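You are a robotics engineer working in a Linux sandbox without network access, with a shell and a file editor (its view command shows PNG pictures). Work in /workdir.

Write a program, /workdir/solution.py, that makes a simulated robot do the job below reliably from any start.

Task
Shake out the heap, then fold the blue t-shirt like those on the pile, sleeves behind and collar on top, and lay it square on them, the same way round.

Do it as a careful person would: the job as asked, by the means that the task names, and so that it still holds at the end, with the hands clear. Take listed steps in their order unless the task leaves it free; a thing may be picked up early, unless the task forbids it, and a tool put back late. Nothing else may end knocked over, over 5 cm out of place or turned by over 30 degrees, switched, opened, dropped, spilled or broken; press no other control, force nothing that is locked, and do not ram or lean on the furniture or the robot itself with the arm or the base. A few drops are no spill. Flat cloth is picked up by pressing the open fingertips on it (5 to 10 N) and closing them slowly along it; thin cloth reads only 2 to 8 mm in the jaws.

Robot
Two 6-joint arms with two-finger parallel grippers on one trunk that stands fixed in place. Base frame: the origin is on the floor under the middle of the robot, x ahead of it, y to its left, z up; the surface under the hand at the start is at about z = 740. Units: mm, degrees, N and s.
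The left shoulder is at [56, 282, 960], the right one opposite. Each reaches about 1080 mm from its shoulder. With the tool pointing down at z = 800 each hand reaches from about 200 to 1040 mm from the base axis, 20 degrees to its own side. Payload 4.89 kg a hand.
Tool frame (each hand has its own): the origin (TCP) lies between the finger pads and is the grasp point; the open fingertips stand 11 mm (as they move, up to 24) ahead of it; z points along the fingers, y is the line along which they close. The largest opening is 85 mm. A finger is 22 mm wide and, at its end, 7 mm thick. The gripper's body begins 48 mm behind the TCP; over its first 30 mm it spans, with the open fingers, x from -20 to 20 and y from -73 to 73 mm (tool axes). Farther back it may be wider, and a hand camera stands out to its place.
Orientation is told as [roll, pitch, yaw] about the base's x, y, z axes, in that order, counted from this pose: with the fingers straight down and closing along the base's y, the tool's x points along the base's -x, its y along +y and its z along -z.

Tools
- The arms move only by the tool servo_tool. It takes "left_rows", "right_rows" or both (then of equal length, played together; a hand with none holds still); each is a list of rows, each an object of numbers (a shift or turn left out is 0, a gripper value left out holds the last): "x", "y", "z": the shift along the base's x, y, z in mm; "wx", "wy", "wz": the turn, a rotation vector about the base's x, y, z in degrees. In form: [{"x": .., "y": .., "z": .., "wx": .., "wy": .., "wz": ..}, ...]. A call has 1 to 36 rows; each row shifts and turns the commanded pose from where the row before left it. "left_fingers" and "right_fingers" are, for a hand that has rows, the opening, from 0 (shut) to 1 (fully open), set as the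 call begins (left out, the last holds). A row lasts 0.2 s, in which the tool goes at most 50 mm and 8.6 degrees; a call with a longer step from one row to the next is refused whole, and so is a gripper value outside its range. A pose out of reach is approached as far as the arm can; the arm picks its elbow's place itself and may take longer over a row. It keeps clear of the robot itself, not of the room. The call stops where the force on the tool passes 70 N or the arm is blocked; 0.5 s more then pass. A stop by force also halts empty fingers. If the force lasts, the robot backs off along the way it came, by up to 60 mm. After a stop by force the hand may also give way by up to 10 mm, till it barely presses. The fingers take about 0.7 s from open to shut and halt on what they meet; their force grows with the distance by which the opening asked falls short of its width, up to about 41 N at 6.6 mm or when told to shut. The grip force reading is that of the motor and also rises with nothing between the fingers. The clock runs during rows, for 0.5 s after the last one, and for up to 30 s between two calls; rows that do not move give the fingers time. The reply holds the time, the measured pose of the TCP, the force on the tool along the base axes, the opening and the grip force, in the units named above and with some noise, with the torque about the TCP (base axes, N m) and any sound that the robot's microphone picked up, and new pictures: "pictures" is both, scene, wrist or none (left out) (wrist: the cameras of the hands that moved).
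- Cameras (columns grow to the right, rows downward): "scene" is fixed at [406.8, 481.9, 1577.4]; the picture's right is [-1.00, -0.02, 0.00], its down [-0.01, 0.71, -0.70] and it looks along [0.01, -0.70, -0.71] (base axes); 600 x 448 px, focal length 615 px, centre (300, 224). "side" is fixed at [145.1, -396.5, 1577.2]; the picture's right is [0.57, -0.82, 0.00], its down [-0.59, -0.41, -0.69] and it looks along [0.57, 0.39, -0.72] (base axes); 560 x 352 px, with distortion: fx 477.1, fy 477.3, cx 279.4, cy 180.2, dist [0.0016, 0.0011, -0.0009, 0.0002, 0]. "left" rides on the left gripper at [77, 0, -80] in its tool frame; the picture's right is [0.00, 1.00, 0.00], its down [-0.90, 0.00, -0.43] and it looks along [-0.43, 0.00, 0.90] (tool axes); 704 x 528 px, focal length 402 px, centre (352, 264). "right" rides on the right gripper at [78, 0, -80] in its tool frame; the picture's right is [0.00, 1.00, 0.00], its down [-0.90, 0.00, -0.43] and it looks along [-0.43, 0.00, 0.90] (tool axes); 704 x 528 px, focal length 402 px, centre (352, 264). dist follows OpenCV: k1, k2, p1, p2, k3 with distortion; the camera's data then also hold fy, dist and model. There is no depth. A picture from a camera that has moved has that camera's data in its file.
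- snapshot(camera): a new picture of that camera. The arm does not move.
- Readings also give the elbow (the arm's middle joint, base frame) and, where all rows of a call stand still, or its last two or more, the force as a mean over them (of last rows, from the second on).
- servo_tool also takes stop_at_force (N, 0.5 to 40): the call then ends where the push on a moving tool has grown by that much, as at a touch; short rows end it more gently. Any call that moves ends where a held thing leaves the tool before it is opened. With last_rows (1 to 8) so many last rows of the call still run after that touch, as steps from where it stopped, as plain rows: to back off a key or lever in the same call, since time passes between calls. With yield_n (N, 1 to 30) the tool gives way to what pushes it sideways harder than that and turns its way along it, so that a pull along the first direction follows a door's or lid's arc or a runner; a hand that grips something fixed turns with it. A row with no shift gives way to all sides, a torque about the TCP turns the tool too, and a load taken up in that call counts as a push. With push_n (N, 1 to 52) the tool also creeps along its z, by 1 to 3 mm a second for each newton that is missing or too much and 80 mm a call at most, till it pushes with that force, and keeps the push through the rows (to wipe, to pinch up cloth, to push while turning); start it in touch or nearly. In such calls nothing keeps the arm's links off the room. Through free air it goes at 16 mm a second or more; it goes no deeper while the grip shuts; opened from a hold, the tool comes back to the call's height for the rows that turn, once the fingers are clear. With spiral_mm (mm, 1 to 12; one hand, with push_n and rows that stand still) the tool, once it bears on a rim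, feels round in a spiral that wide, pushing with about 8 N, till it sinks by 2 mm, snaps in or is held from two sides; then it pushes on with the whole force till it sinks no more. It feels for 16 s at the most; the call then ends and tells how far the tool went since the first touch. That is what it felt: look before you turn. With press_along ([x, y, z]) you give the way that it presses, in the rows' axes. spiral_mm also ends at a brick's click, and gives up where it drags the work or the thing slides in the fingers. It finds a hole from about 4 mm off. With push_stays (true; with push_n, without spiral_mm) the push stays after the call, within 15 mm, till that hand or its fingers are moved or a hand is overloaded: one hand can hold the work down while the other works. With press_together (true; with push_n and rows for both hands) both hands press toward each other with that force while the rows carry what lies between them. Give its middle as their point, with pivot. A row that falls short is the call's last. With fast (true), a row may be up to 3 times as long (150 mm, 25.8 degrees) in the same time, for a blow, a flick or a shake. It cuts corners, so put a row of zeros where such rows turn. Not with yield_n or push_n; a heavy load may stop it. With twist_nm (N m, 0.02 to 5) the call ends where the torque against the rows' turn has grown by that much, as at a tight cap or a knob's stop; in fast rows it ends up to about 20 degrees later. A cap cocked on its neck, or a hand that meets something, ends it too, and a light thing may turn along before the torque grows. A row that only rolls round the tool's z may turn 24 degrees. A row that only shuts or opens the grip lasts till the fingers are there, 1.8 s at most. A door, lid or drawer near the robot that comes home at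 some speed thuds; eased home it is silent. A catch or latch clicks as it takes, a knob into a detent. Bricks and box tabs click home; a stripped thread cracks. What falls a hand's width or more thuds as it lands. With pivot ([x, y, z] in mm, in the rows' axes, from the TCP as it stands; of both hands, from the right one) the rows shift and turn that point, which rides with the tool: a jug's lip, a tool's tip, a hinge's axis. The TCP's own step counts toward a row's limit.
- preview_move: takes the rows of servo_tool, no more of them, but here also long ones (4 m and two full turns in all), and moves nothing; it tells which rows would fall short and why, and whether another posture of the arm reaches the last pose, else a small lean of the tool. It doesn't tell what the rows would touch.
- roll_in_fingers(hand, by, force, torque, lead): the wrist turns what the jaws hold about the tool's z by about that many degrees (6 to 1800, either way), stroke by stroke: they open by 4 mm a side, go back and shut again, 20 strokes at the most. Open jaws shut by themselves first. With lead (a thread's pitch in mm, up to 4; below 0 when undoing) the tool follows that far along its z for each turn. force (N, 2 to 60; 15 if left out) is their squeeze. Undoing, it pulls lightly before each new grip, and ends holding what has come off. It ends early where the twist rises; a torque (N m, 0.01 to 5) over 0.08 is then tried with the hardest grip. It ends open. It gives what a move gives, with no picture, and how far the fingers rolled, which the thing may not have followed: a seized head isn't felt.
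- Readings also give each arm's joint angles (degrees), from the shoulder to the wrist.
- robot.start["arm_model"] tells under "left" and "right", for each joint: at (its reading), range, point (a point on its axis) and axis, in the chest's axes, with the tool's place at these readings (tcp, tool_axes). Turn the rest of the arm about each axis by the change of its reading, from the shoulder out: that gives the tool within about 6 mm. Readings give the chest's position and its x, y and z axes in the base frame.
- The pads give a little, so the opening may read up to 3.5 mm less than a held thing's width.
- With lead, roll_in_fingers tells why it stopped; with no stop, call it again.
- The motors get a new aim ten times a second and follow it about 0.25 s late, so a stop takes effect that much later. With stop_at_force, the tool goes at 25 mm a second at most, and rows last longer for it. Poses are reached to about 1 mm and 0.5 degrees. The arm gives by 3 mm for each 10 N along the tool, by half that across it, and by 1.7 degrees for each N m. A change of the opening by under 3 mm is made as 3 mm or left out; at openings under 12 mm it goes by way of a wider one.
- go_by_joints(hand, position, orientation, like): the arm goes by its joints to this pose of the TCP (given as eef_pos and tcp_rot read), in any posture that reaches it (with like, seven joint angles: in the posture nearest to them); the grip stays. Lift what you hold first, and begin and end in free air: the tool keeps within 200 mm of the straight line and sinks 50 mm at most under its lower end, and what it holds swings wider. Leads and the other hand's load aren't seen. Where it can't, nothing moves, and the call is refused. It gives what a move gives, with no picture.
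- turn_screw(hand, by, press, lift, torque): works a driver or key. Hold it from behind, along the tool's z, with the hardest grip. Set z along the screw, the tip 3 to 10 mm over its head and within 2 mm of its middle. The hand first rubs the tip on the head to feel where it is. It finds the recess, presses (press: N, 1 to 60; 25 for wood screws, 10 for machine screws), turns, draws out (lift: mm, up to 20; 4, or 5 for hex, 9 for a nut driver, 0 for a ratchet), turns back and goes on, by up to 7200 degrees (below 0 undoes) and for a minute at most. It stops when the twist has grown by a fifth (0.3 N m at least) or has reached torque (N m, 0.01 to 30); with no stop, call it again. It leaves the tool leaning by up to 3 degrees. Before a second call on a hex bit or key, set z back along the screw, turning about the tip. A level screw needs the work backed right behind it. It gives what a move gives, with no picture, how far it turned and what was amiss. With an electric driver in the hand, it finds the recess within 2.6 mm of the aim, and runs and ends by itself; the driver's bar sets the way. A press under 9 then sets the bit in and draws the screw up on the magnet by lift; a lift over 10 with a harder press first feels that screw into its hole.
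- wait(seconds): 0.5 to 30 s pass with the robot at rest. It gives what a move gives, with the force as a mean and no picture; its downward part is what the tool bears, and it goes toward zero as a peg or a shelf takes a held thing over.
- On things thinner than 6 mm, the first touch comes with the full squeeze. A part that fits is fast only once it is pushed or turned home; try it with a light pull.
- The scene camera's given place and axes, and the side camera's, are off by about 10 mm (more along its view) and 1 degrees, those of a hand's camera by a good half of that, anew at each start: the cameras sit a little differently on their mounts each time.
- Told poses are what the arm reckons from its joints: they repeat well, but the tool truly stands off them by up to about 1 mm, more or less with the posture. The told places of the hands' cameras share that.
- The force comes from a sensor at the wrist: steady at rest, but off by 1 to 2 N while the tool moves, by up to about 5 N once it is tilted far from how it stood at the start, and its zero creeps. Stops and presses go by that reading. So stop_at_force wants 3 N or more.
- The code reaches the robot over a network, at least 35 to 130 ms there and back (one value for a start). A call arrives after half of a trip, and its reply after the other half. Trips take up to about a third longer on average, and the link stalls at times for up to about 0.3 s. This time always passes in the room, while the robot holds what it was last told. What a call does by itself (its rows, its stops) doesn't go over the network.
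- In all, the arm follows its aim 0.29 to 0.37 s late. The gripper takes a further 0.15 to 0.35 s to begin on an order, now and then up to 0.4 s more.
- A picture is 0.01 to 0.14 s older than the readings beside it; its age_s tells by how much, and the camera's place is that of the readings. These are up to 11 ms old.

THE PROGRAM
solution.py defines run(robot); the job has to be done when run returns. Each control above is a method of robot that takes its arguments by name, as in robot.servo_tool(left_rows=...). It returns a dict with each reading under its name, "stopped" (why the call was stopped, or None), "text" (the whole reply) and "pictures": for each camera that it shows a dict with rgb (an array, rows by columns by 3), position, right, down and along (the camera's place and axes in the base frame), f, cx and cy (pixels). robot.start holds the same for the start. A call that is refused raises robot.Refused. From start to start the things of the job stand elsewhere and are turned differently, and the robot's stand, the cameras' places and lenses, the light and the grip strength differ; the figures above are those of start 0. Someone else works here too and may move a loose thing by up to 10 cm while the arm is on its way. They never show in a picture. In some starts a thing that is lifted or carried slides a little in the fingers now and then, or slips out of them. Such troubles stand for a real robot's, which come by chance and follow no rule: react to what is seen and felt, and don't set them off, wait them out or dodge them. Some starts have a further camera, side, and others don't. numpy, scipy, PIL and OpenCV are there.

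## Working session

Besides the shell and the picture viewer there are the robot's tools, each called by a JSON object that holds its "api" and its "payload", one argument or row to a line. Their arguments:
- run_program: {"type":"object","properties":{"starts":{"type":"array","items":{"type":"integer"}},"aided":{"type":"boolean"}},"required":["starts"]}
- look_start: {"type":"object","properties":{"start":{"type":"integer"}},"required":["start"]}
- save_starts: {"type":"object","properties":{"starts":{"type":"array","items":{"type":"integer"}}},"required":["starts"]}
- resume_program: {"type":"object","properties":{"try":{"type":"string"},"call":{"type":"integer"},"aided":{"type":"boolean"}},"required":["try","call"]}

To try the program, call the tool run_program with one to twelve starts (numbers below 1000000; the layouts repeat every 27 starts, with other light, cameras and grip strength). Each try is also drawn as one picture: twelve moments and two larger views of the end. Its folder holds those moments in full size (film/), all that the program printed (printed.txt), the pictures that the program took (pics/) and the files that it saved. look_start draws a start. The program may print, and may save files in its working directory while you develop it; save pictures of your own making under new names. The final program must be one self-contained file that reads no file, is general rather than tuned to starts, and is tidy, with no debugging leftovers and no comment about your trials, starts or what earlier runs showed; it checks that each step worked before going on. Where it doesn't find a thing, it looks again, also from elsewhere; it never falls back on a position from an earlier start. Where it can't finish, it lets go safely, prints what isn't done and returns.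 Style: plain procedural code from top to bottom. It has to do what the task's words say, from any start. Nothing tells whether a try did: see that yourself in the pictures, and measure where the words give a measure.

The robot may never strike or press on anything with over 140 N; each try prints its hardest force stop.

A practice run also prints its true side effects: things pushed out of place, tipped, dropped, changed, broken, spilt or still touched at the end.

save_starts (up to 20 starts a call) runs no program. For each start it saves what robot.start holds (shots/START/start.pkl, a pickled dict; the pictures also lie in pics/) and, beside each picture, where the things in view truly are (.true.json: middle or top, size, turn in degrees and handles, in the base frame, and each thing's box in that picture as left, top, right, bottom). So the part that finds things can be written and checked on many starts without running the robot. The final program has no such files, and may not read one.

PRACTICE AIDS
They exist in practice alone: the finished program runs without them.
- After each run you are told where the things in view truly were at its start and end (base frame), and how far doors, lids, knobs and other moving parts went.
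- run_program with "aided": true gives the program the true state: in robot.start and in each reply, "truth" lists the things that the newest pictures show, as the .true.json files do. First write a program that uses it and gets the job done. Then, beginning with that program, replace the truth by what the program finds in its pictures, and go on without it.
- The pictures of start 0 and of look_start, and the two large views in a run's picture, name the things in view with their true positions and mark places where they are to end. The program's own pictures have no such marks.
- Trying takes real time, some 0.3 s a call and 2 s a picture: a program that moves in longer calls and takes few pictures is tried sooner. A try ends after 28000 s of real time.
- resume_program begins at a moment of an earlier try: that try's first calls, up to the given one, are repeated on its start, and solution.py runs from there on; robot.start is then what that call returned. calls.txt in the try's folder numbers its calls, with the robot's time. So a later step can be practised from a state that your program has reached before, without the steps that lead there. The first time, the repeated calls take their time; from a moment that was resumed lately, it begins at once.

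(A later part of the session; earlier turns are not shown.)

View /workdir/dev/m.png

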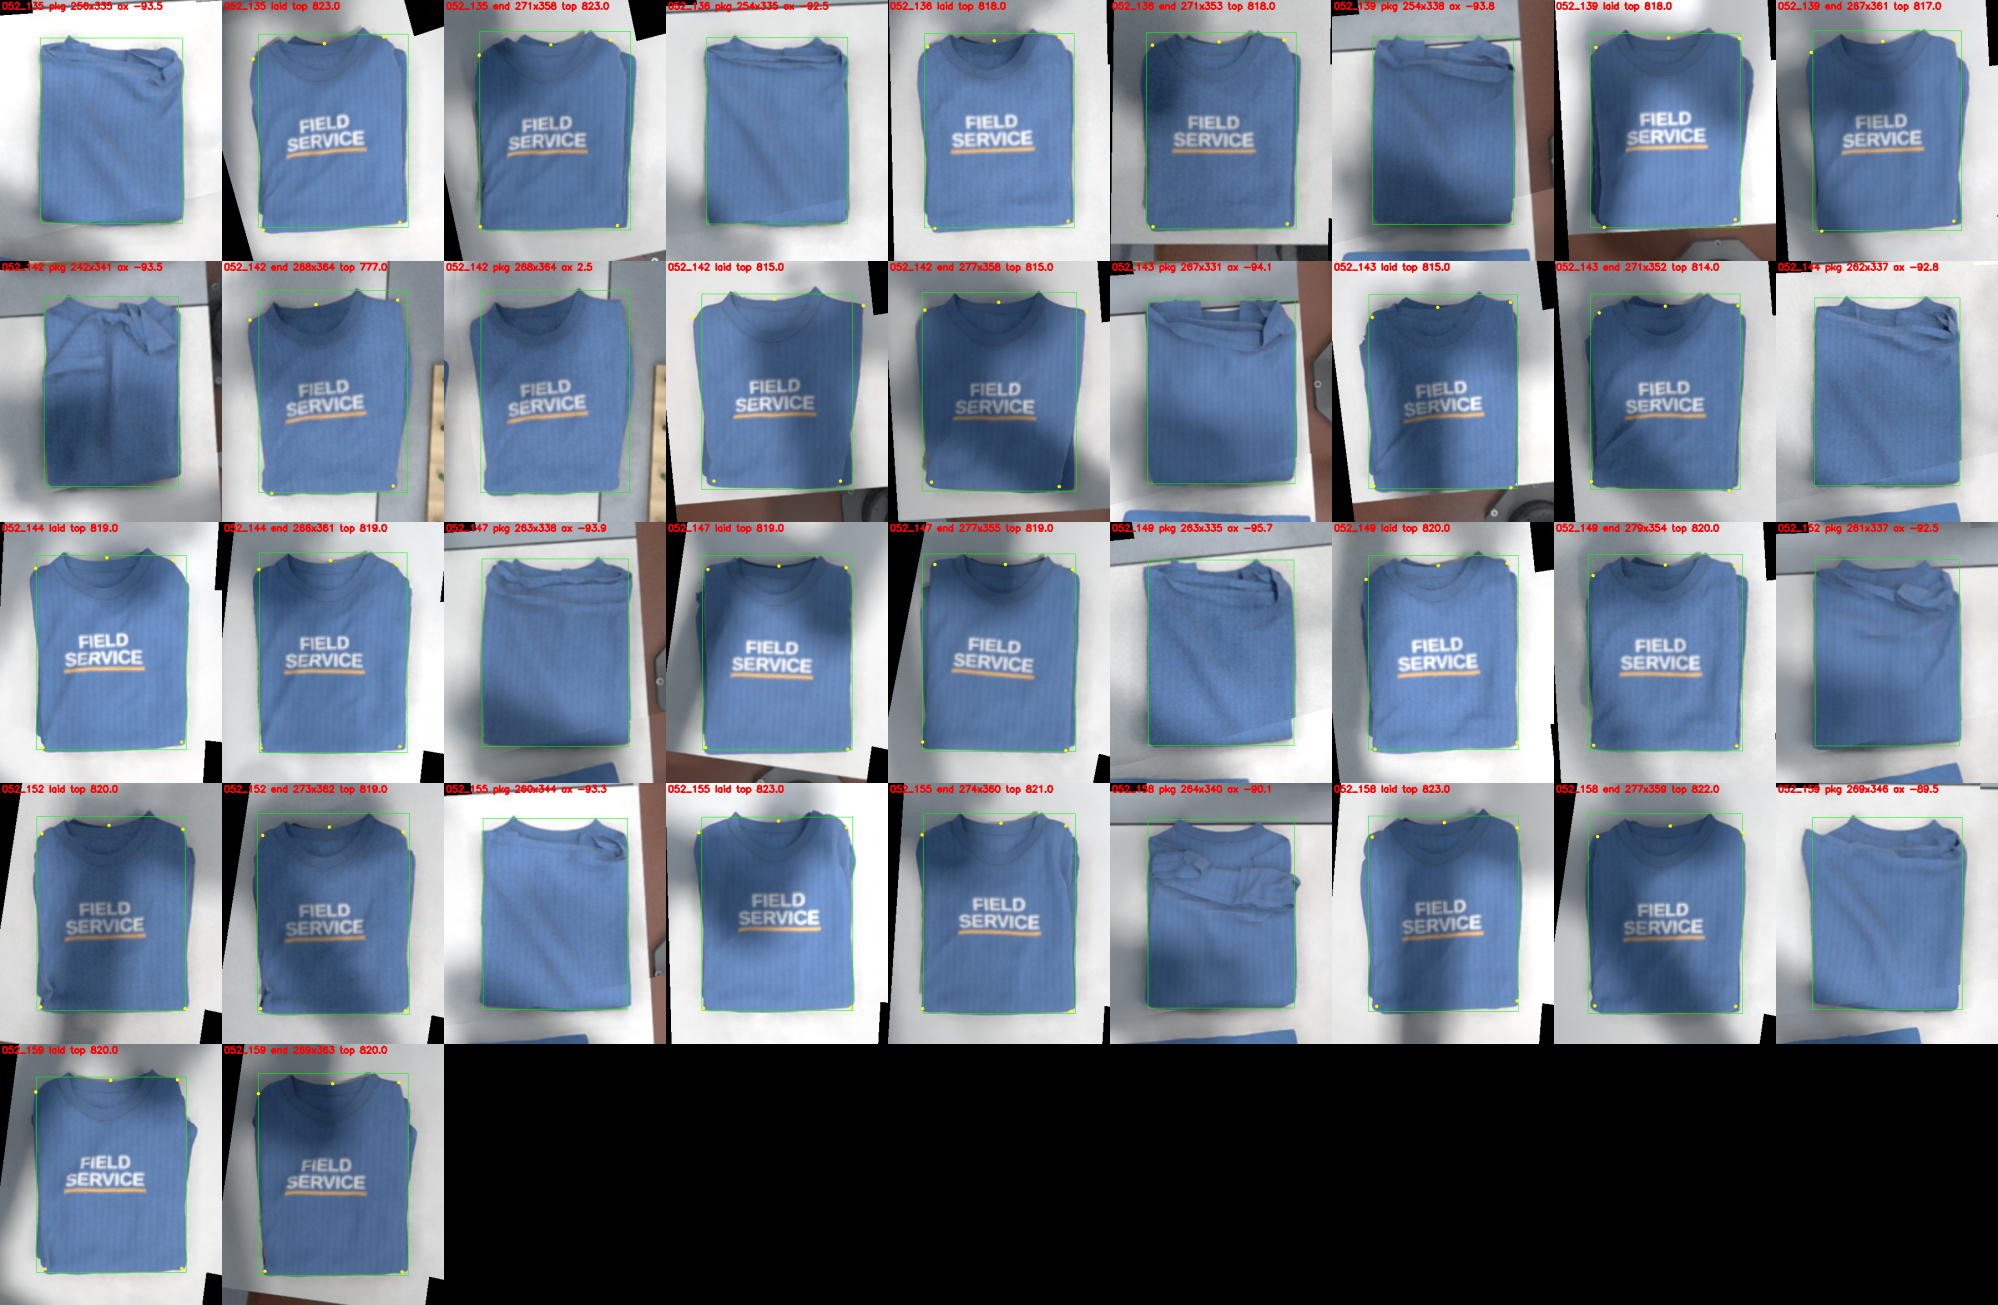

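```bash
cd /workdir/runs; grep -n "INSPECT\|PRINT" 052_start155/log.txt | cut -c1-150 | head -12; grep -n "INSPECT\|PRINT\|PINCH" 052_start147/log.txt | cut -c1-170 | sed -n 8,18p; grep -A2 "fold_hem/pinch/pinch/shift" 052_start147/log.txt | cut -c1-160; python3 -c "
import cv2,numpy as np
ims=[cv2.imread('052_start155/top_%02d.png'%k) for k in (2,3,4)]+[cv2.imread('052_start135/top_%02d.png'%k) for k in (2,3,4)]+[cv2.imread('052_start147/top_%02d.png'%k) for k in (4,5,6)]
ims=[cv2.resize(i,(640,410)) for i in ims]
cv2.imwrite('/workdir/dev/m3.png',np.vstack([np.hstack(ims[:3]),np.hstack(ims[3:6]),np.hstack(ims[6:])]))"
```

```text
41:INSPECT 0 fold_and_stack/find_things/find_pile area 91544 print 7284 views 1
47:INSPECT 1 fold_and_stack/lift_by_tip/find_shirt area 40836 print 108 views 1
113:INSPECT 2 fold_and_stack/lay_face_up/find_shirt area 102240 print 5524 views 1
159:INSPECT 3 fold_and_stack/lay_face_down/find_shirt area 228724 print 5604 views 1
206:INSPECT 4 fold_and_stack/fold_far_side/find_shirt area 251788 print 32 views 2
207:PRINT An attempt failed: the first fold does not lie straight
236:INSPECT 5 fold_and_stack/lift_by_tip/find_shirt area 251056 print 36 views 4
302:INSPECT 6 fold_and_stack/lay_face_up/find_shirt area 99896 print 6616 views 1
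348:INSPECT 7 fold_and_stack/lay_face_down/find_shirt area 247328 print 5640 views 1
395:INSPECT 8 fold_and_stack/fold_far_side/find_shirt area 260688 print 52 views 2
434:INSPECT 9 fold_and_stack/fold_hem/find_shirt area 174100 print 0 views 2
475:INSPECT 10 fold_and_stack/stack/find_package/find_shirt area 87052 print 0 views 2
206:INSPECT 4 fold_and_stack/fold_far_side/find_shirt area 246196 print 28 views 2
207:PINCH fold_and_stack/fold_far_side {'left': ([782.0, 277.0], -89, 0), 'right': ([938.0, -203.0], -89, 0)}
245:INSPECT 5 fold_and_stack/fold_hem/find_shirt area 170704 print 0 views 2
248:PINCH fold_and_stack/fold_hem {'left': ([706.0, 291.0], 0, 0), 'right': ([507.0, 293.0], 0, 0)}
278:PRINT Trying again: a pinch caught too little cloth
284:INSPECT 6 fold_and_stack/fold_hem/find_shirt area 172048 print 0 views 2
287:PINCH fold_and_stack/fold_hem {'left': ([718.0, 312.0], -1, 0), 'right': ([516.0, 316.0], -1, 0)}
325:INSPECT 7 fold_and_stack/stack/find_package/find_shirt area 86652 print 0 views 2
332:INSPECT 8 fold_and_stack/stack/find_pile area 91520 print 7340 views 1
353:INSPECT 9 fold_and_stack/stack/draw_pile/find_pile area 91780 print 6604 views 1
360:INSPECT 10 fold_and_stack/stack/lay_package/find_package/find_shirt area 86552 print 0 views 2
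#105 fold_and_stack/fold_hem/pinch/pinch/shift t=219.2 real=2603 
     left [707.4, 289.4, 768.7] [3.0, 2.6, 0.0] F [1.3, 0.1, 2.4] w 2.4 26.5 [0.8, 40.4, 0.0, 92.9, 130.7, 93.0, 0.8]
     right [506.9, 294.1, 767.6] [-3.7, -2.8, -0.2] F [-0.3, -0.9, 3.9] w 5.3 26.9 [50.1, 62.2, 0.0, 49.9, 111.0, 94.5, 50.4]
--
#119 fold_and_stack/fold_hem/pinch/pinch/shift t=249.7 real=2933 
     left [719.4, 311.7, 769.6] [-0.3, 2.4, -1.4] F [-0.4, 0.4, 2.0] w 4.4 26.7 [-2.3, 40.7, 0.0, 92.1, 130.5, 89.8, -3.7]
     right [514.9, 316.5, 767.0] [0.8, -2.9, -1.5] F [-0.8, -1.1, 4.4] w 7.3 6.3 [49.9, 63.8, 0.0, 47.5, 113.8, 91.8, 51.3]
```

View /workdir/dev/m3.png

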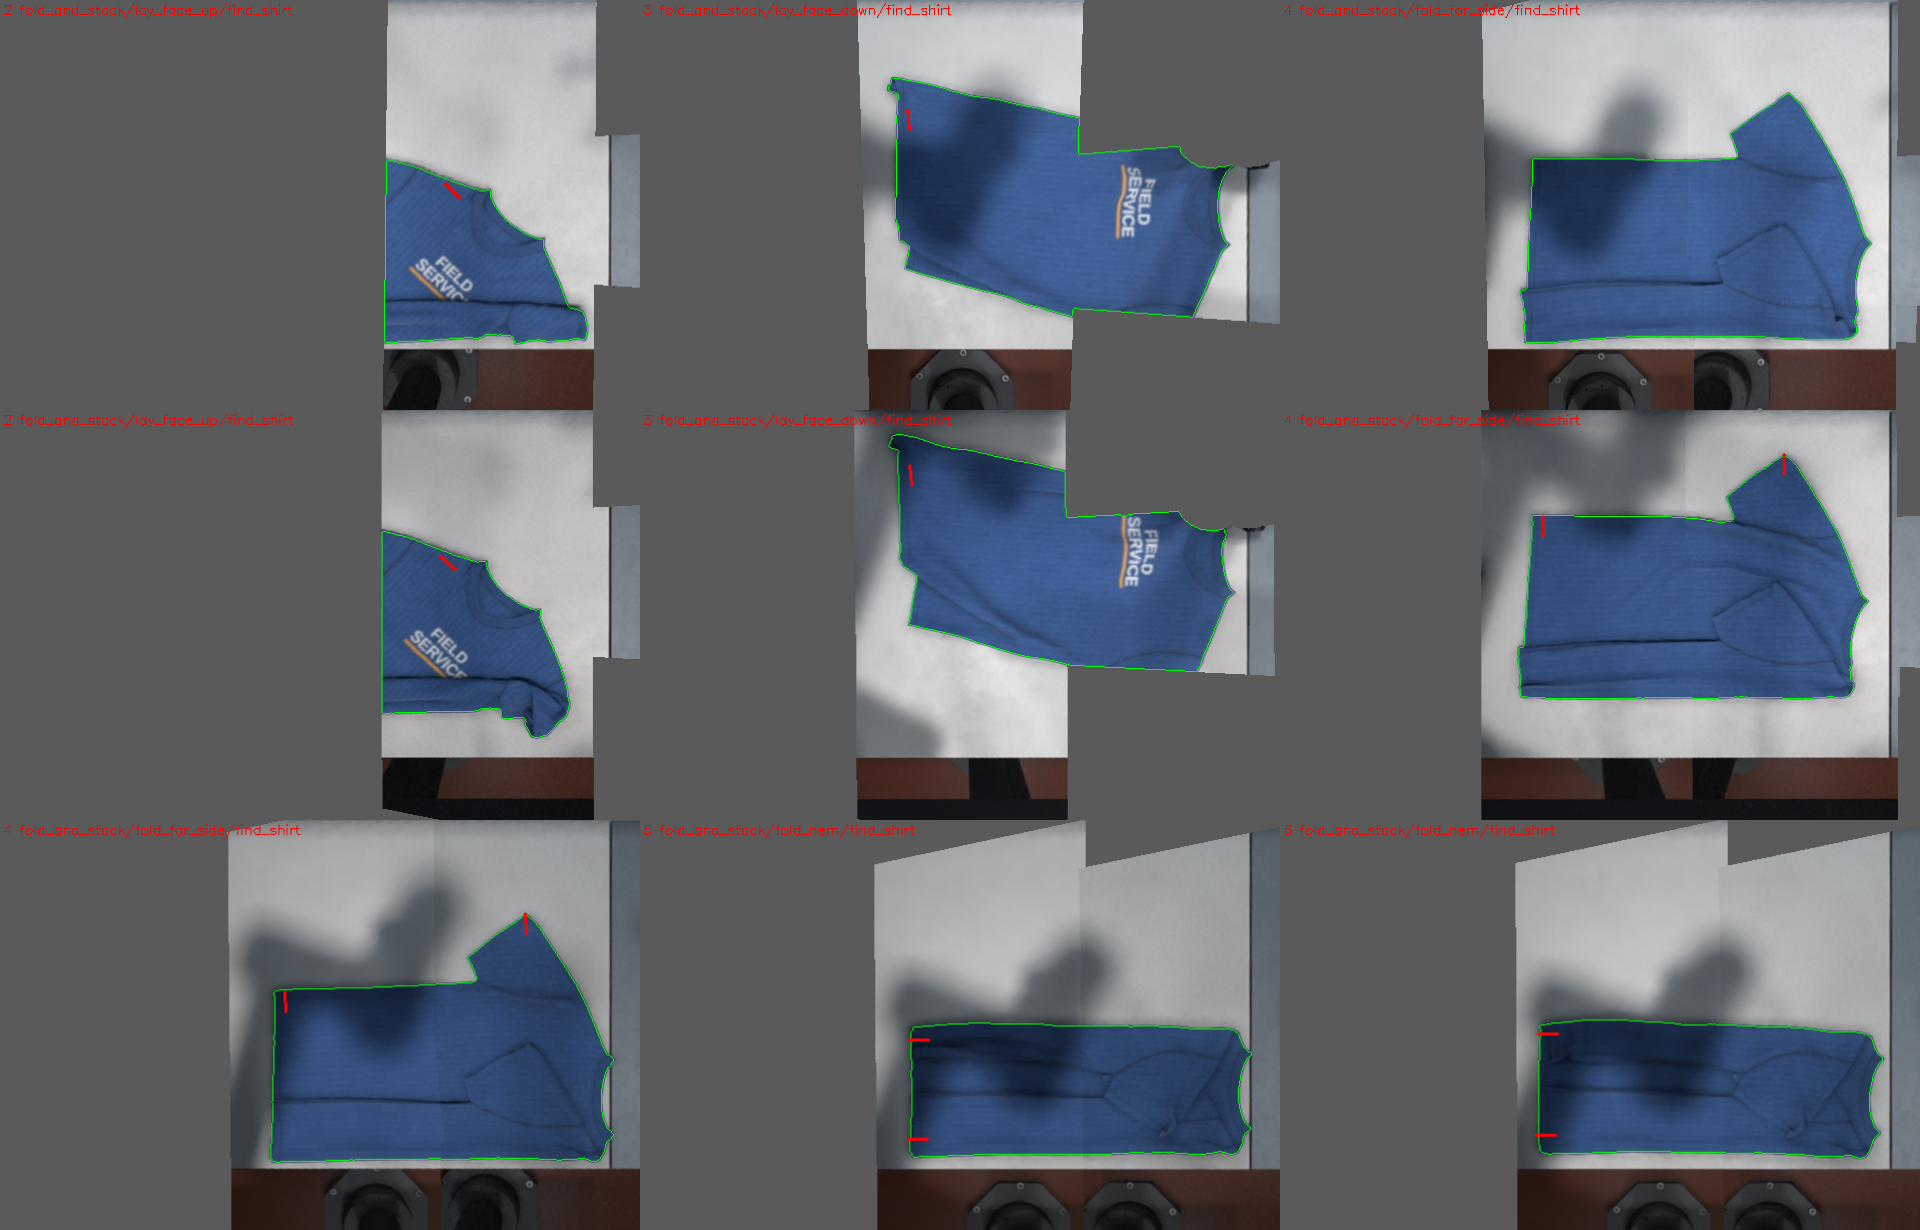

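```bash
cd /workdir/dev; grep -n "^#\|^BOX\|^PINCH\|^OVERH" ../runs/052_start142/log.txt | sed -n '98,150p' | cut -c1-170; cat dry.py | head -60
```

```text
234:#93 fold_and_stack/fold_far_side/fold_over/let_go/shift t=188.1 real=2409 
237:#94 fold_and_stack/fold_far_side/fold_over/let_go/shift t=189.2 real=2424 
240:#95 fold_and_stack/fold_hem/find_shirt/look t=191.9 real=2427 
243:#96 snap v_028_left fold_and_stack/fold_hem/find_shirt/look [([[521.0, 685.0, 756.0], [588.0, 663.0, 757.0], [475.0, 150.0, 771.0], [621.0, 156.0, 754.0]], [530.0, 21
244:#97 snap v_029_right fold_and_stack/fold_hem/find_shirt/look [([[521.0, 685.0, 756.0], [588.0, 663.0, 757.0], [475.0, 150.0, 771.0], [621.0, 156.0, 754.0]], [530.0, 2
246:BOX fold_and_stack/fold_hem foot [541.8, 678.8] mid [536.2, 338.0] axis -90.9 w 246 l 682
247:OVERHANG fold_and_stack/fold_hem/check_folded 10.7 left 8 right 9 near 11 far 0
248:#98 fold_and_stack/fold_hem/park t=196.4 real=2437 
251:PINCH fold_and_stack/fold_hem {'left': ([541.0, 664.0], -1, 0)}
252:#99 fold_and_stack/fold_hem/pinch/pinch t=199.7 real=2441 
255:#100 snap v_030_left fold_and_stack/fold_hem/pinch/pinch/check_unmoved [([[521.0, 685.0, 756.0], [588.0, 663.0, 757.0], [475.0, 150.0, 771.0], [621.0, 156.0, 754.0]],
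256:#101 fold_and_stack/fold_hem/pinch/pinch t=201.1 real=2449 
259:#102 fold_and_stack/fold_hem/pinch/pinch/touch_down t=203.4 real=2472 STOP stopped in row 3 (left hand): the force on the tool changed by as much as was asked; the c
262:#103 fold_and_stack/fold_hem/pinch/pinch/set_fingers t=205.5 real=2516 
265:#104 fold_and_stack/fold_hem/pinch/pinch/shift t=207.0 real=2544 
268:#105 fold_and_stack/fold_hem/fold_over t=212.3 real=2646 
271:#106 fold_and_stack/fold_hem/fold_over/let_go/set_fingers t=213.8 real=2677 
274:#107 fold_and_stack/fold_hem/fold_over/let_go/shift t=214.9 real=2694 
277:#108 fold_and_stack/fold_hem/fold_over/let_go/shift t=216.0 real=2699 
280:#109 fold_and_stack/stack/find_package/find_shirt/look t=220.0 real=2704 
283:#110 snap v_031_left fold_and_stack/stack/find_package/find_shirt/look [([[511.0, 14.0, 749.0], [558.0, 48.0, 779.0], [477.0, 142.0, 763.0], [623.0, 154.0, 751.0]], [
284:#111 snap v_032_right fold_and_stack/stack/find_package/find_shirt/look [([[511.0, 14.0, 749.0], [558.0, 48.0, 779.0], [477.0, 142.0, 763.0], [623.0, 154.0, 751.0]], 
286:BOX fold_and_stack/stack/find_package foot [545.2, 341.5] mid [534.5, 170.7] axis -93.6 w 245 l 342
287:OVERHANG fold_and_stack/stack/find_package/check_folded 4.9 left 3 right 3 near 5 far 0
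288:#112 fold_and_stack/stack/find_pile/look t=225.0 real=2713 
291:#113 snap v_033_left fold_and_stack/stack/find_pile/look [([[511.0, 14.0, 749.0], [558.0, 48.0, 779.0], [477.0, 142.0, 763.0], [623.0, 154.0, 751.0]], [528.0, 23.0, 7
293:BOX fold_and_stack/stack/find_pile foot [406.1, 1014.7] mid [581.8, 999.6] axis -4.9 w 272 l 353
294:#114 stack/lay_package/find_package/find_shirt/look t=229.6 real=2719 
297:#115 snap v_034_left fold_and_stack/stack/lay_package/find_package/find_shirt/look [([[511.0, 14.0, 749.0], [558.0, 48.0, 779.0], [477.0, 142.0, 763.0], [623.0, 154.0
298:#116 snap v_035_right fold_and_stack/stack/lay_package/find_package/find_shirt/look [([[511.0, 14.0, 749.0], [558.0, 48.0, 779.0], [477.0, 142.0, 763.0], [623.0, 154.
300:BOX fold_and_stack/stack/lay_package/find_package foot [545.1, 341.6] mid [534.5, 171.0] axis -93.6 w 245 l 342
301:OVERHANG fold_and_stack/stack/lay_package/find_package/check_folded 4.8 left 3 right 3 near 5 far -0
302:PINCH fold_and_stack/stack/lay_package/hang_package {'left': ([454.0, 318.0], -4, 6), 'right': ([635.0, 324.0], -4, 15)}
303:#117 fold_and_stack/stack/lay_package/hang_package/pinch/pinch t=234.0 real=2728 
306:#118 snap v_036_left fold_and_stack/stack/lay_package/hang_package/pinch/pinch/check_unmoved [([[511.0, 14.0, 749.0], [558.0, 48.0, 779.0], [477.0, 142.0, 763.0], [62
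307:#119 snap v_037_right fold_and_stack/stack/lay_package/hang_package/pinch/pinch/check_unmoved [([[511.0, 14.0, 749.0], [558.0, 48.0, 779.0], [477.0, 142.0, 763.0], [6
308:#120 fold_and_stack/stack/lay_package/hang_package/pinch/pinch t=235.5 real=2737 
311:#121 fold_and_stack/stack/lay_package/hang_package/pinch/pinch/touch_down t=238.0 real=2775 STOP stopped in row 3 (left hand): the force on the tool changed by as muc
314:#122 fold_and_stack/stack/lay_package/hang_package/pinch/pinch/touch_down t=240.2 real=2825 STOP stopped in row 2 (right hand): the force on the tool changed by as mu
317:#123 fold_and_stack/stack/lay_package/hang_package/pinch/pinch/set_fingers t=243.1 real=2905 
320:#124 fold_and_stack/stack/lay_package/hang_package/pinch/pinch/shift t=244.6 real=2936 
323:#125 fold_and_stack/stack/lay_package/hang_package t=249.4 real=3048 
326:#126 fold_and_stack/stack/lay_package t=254.2 real=3195 
329:#127 fold_and_stack/stack/lay_package t=259.0 real=3319 
332:#128 fold_and_stack/stack/lay_package/let_go/set_fingers t=260.5 real=3350 
335:#129 fold_and_stack/stack/lay_package/let_go/shift t=261.8 real=3378 
338:#130 fold_and_stack/stack/lay_package/let_go/shift t=263.1 real=3382 
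341:#131 fold_and_stack/stack/lay_package/park t=266.8 real=3387 
344:#132 fold_and_stack/stack/find_package/find_shirt/look t=270.7 real=3392 
347:#133 snap v_038_left fold_and_stack/stack/find_package/find_shirt/look [([[774.0, 158.0, 753.0], [774.0, 27.0, 745.0], [719.0, 147.0, 749.0], [693.0, 50.0, 757.0]], [
348:#134 snap v_039_right fold_and_stack/stack/find_package/find_shirt/look [([[774.0, 158.0, 753.0], [774.0, 27.0, 745.0], [719.0, 147.0, 749.0], [693.0, 50.0, 757.0]], 
350:BOX fold_and_stack/stack/find_package foot [464.6, 107.0] mid [648.8, 115.2] axis 2.5 w 272 l 369
351:OVERHANG fold_and_stack/stack/find_package/check_folded 18.7 left 19 right 7 near 5 far -0
"""dry run of the whole program with made-up outlines"""
from off import *
from fake import Fake
import inspect as insp, time
def shirt():
    half=[(78,0),(120,35),(365,165),(270,275),(228,255),(235,670)]
    notch=[(l,27*(1-(l/78)**2)) for l in np.linspace(-78,78,13)[1:-1]]
    return np.array([(-l,s) for l,s in half[::-1]]+notch+half,float)   # +l: B side
def one(s,loud=False):
    g=load('motion','see','shape','steps'); st=g['state']; c=np.array(LAY[s],float)
    toward,left_of,unit,heading,filled,position=(g[k] for k in 'toward left_of unit heading filled position'.split())
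    W=dict(pile=np.array(PILE[s][:2],float),pa=toward(PILE[s][2]+90),stage='heap')
    def place(P,origin,out,flip=1): return origin+P[:,:1]*flip*left_of(out)-P[:,1:]*out
    def folded(L,w=135): return np.array([(-w,L),(-w,35),(-78,0)]+[(l,27*(1-(l/78)**2)) for l in np.linspace(-78,78,13)[1:-1]]+[(78,0),(w,35),(w,L)],float)
    def half(point,normal):
        return (np.dstack(np.meshgrid(*g['GRID'],indexing='ij'))-point)@normal>0
    def inspect(spots,heights,pick,again=2):
        g['look'](spots); who=[f.function for f in insp.stack(0)]
        cloth=filled(place(folded(351),W['pile']+175*W['pa'],W['pa'])); pr=cloth&False
        if 'lift_by_tip' in who:
            m=c+[270,390]; cloth|=filled(np.array([m+105*toward(a) for a in range(0,360,20)]))|filled(m+np.array([(0,-50),(-60,-140),(-100,-120),(-50,0)]))
        elif 'lay_face_up' in who:
            spot,way=W['A']; A=spot-200*way+310*left_of(way); out=toward(heading(way)-131)
            cloth|=filled(place(shirt(),A+160*out+348*left_of(out),out))&half(A,-left_of(way))
        elif 'lay_face_down' in who:
            S=position('right')[:2]; m=filled(place(shirt(),S+[-138,-60],-g['Y'])); cloth|=m; pr=m
        elif 'fold_far_side' in who:
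            e=W['e']; cloth|=filled(place(shirt(),e+[138,0],-g['Y']))&half(e,g['X'])
        elif 'fold_hem' in who: cloth|=filled(place(folded(670,138),W['e']+[138,0],-g['Y']))
        elif 'find_shirt' in who:
            cloth|=filled(place(folded(352,138),W['e']+[138,0],-g['Y'])) if 'up' not in W else filled(place(folded(355,142),W['up'][0]+355*W['up'][1],W['up'][1])); pr=cloth if 'up' in W else pr
        st['views']=[]
        p=pick(cloth); return p,pr&p
    def wrap(name,after=None,before=None):
        f=g[name]
        def w(*a,**k):
            if before: before(*a)
            r=f(*a,**k)
            if after: after(r,*a)
            return r
        g[name]=w
    def sight(spot,az,d):
        R=g['tool'](az,66,toward(az)); g['move']([{'left':(spot-d*R[:,2],R)}],fingers=85,rest=2)
        return position('left'),position('right')-[0,0,755]
    g.update(look_closely=inspect,take=lambda h:{'hand':h},white_of=lambda v:1,rough_table=lambda v:np.r_[c,c+[700,1220]],fit_table=lambda v,e:e,check_unmoved=lambda *a:0,sight_lowest_corner=sight)
    def ft():
        g['survey_table'](380); st['pile']=g['find_pile'](W['pile']); return c+[270,390]
    g['find_things']=ft
    wrap('lay_diagonally',lambda r:W.update(A=r)); wrap('lay_face_down',lambda r:W.update(e=r))
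    wrap('lay_package',lambda r,p,a,foot,axis,top:W.update(up=(foot if top<750 else foot*0-999,axis)))
    wrap('draw_pile',None,lambda o:(W.update(pile=W['pile']+o),print('  draw',o.round(),'foot',(st['pile']['foot']+o).round())))
    wrap('push_pile',lambda r,m,n,d,way,t:(W.update(pile=W['pile']+way-0.2*(way@left_of(n))*left_of(n)),print('  push',way.round())))
    gr=g['grip']
    def grip(h,spot,line,usual):
        r=gr(h,spot,line,usual); ch=(heading(r[1][:,1])-heading(line)+90)%180-90; ln=np.degrees(np.arccos(min(1,-r[1][2,2])))
        if abs(ch)+ln>12: print('  grip turned',round(ch),'lean',round(ln),h,spot.round(),[f.function for f in insp.stack(0)[1:3]])
        return r
    g['grip']=grip
    rs=g['raise_and_stretch']
    def ras(right,way,span,*a): f.taut=span; return rs(right,way,span,*a)
```

```bash
cd /workdir/runs; python3 -c "
import cv2,numpy as np
ims=[cv2.imread('052_start142/top_%02d.png'%k) for k in range(4,13)]
ims=[cv2.resize(i,(640,410)) for i in ims]
cv2.imwrite('/workdir/dev/m3.png',np.vstack([np.hstack(ims[:3]),np.hstack(ims[3:6]),np.hstack(ims[6:])]))"
```

```text
(no output)
```

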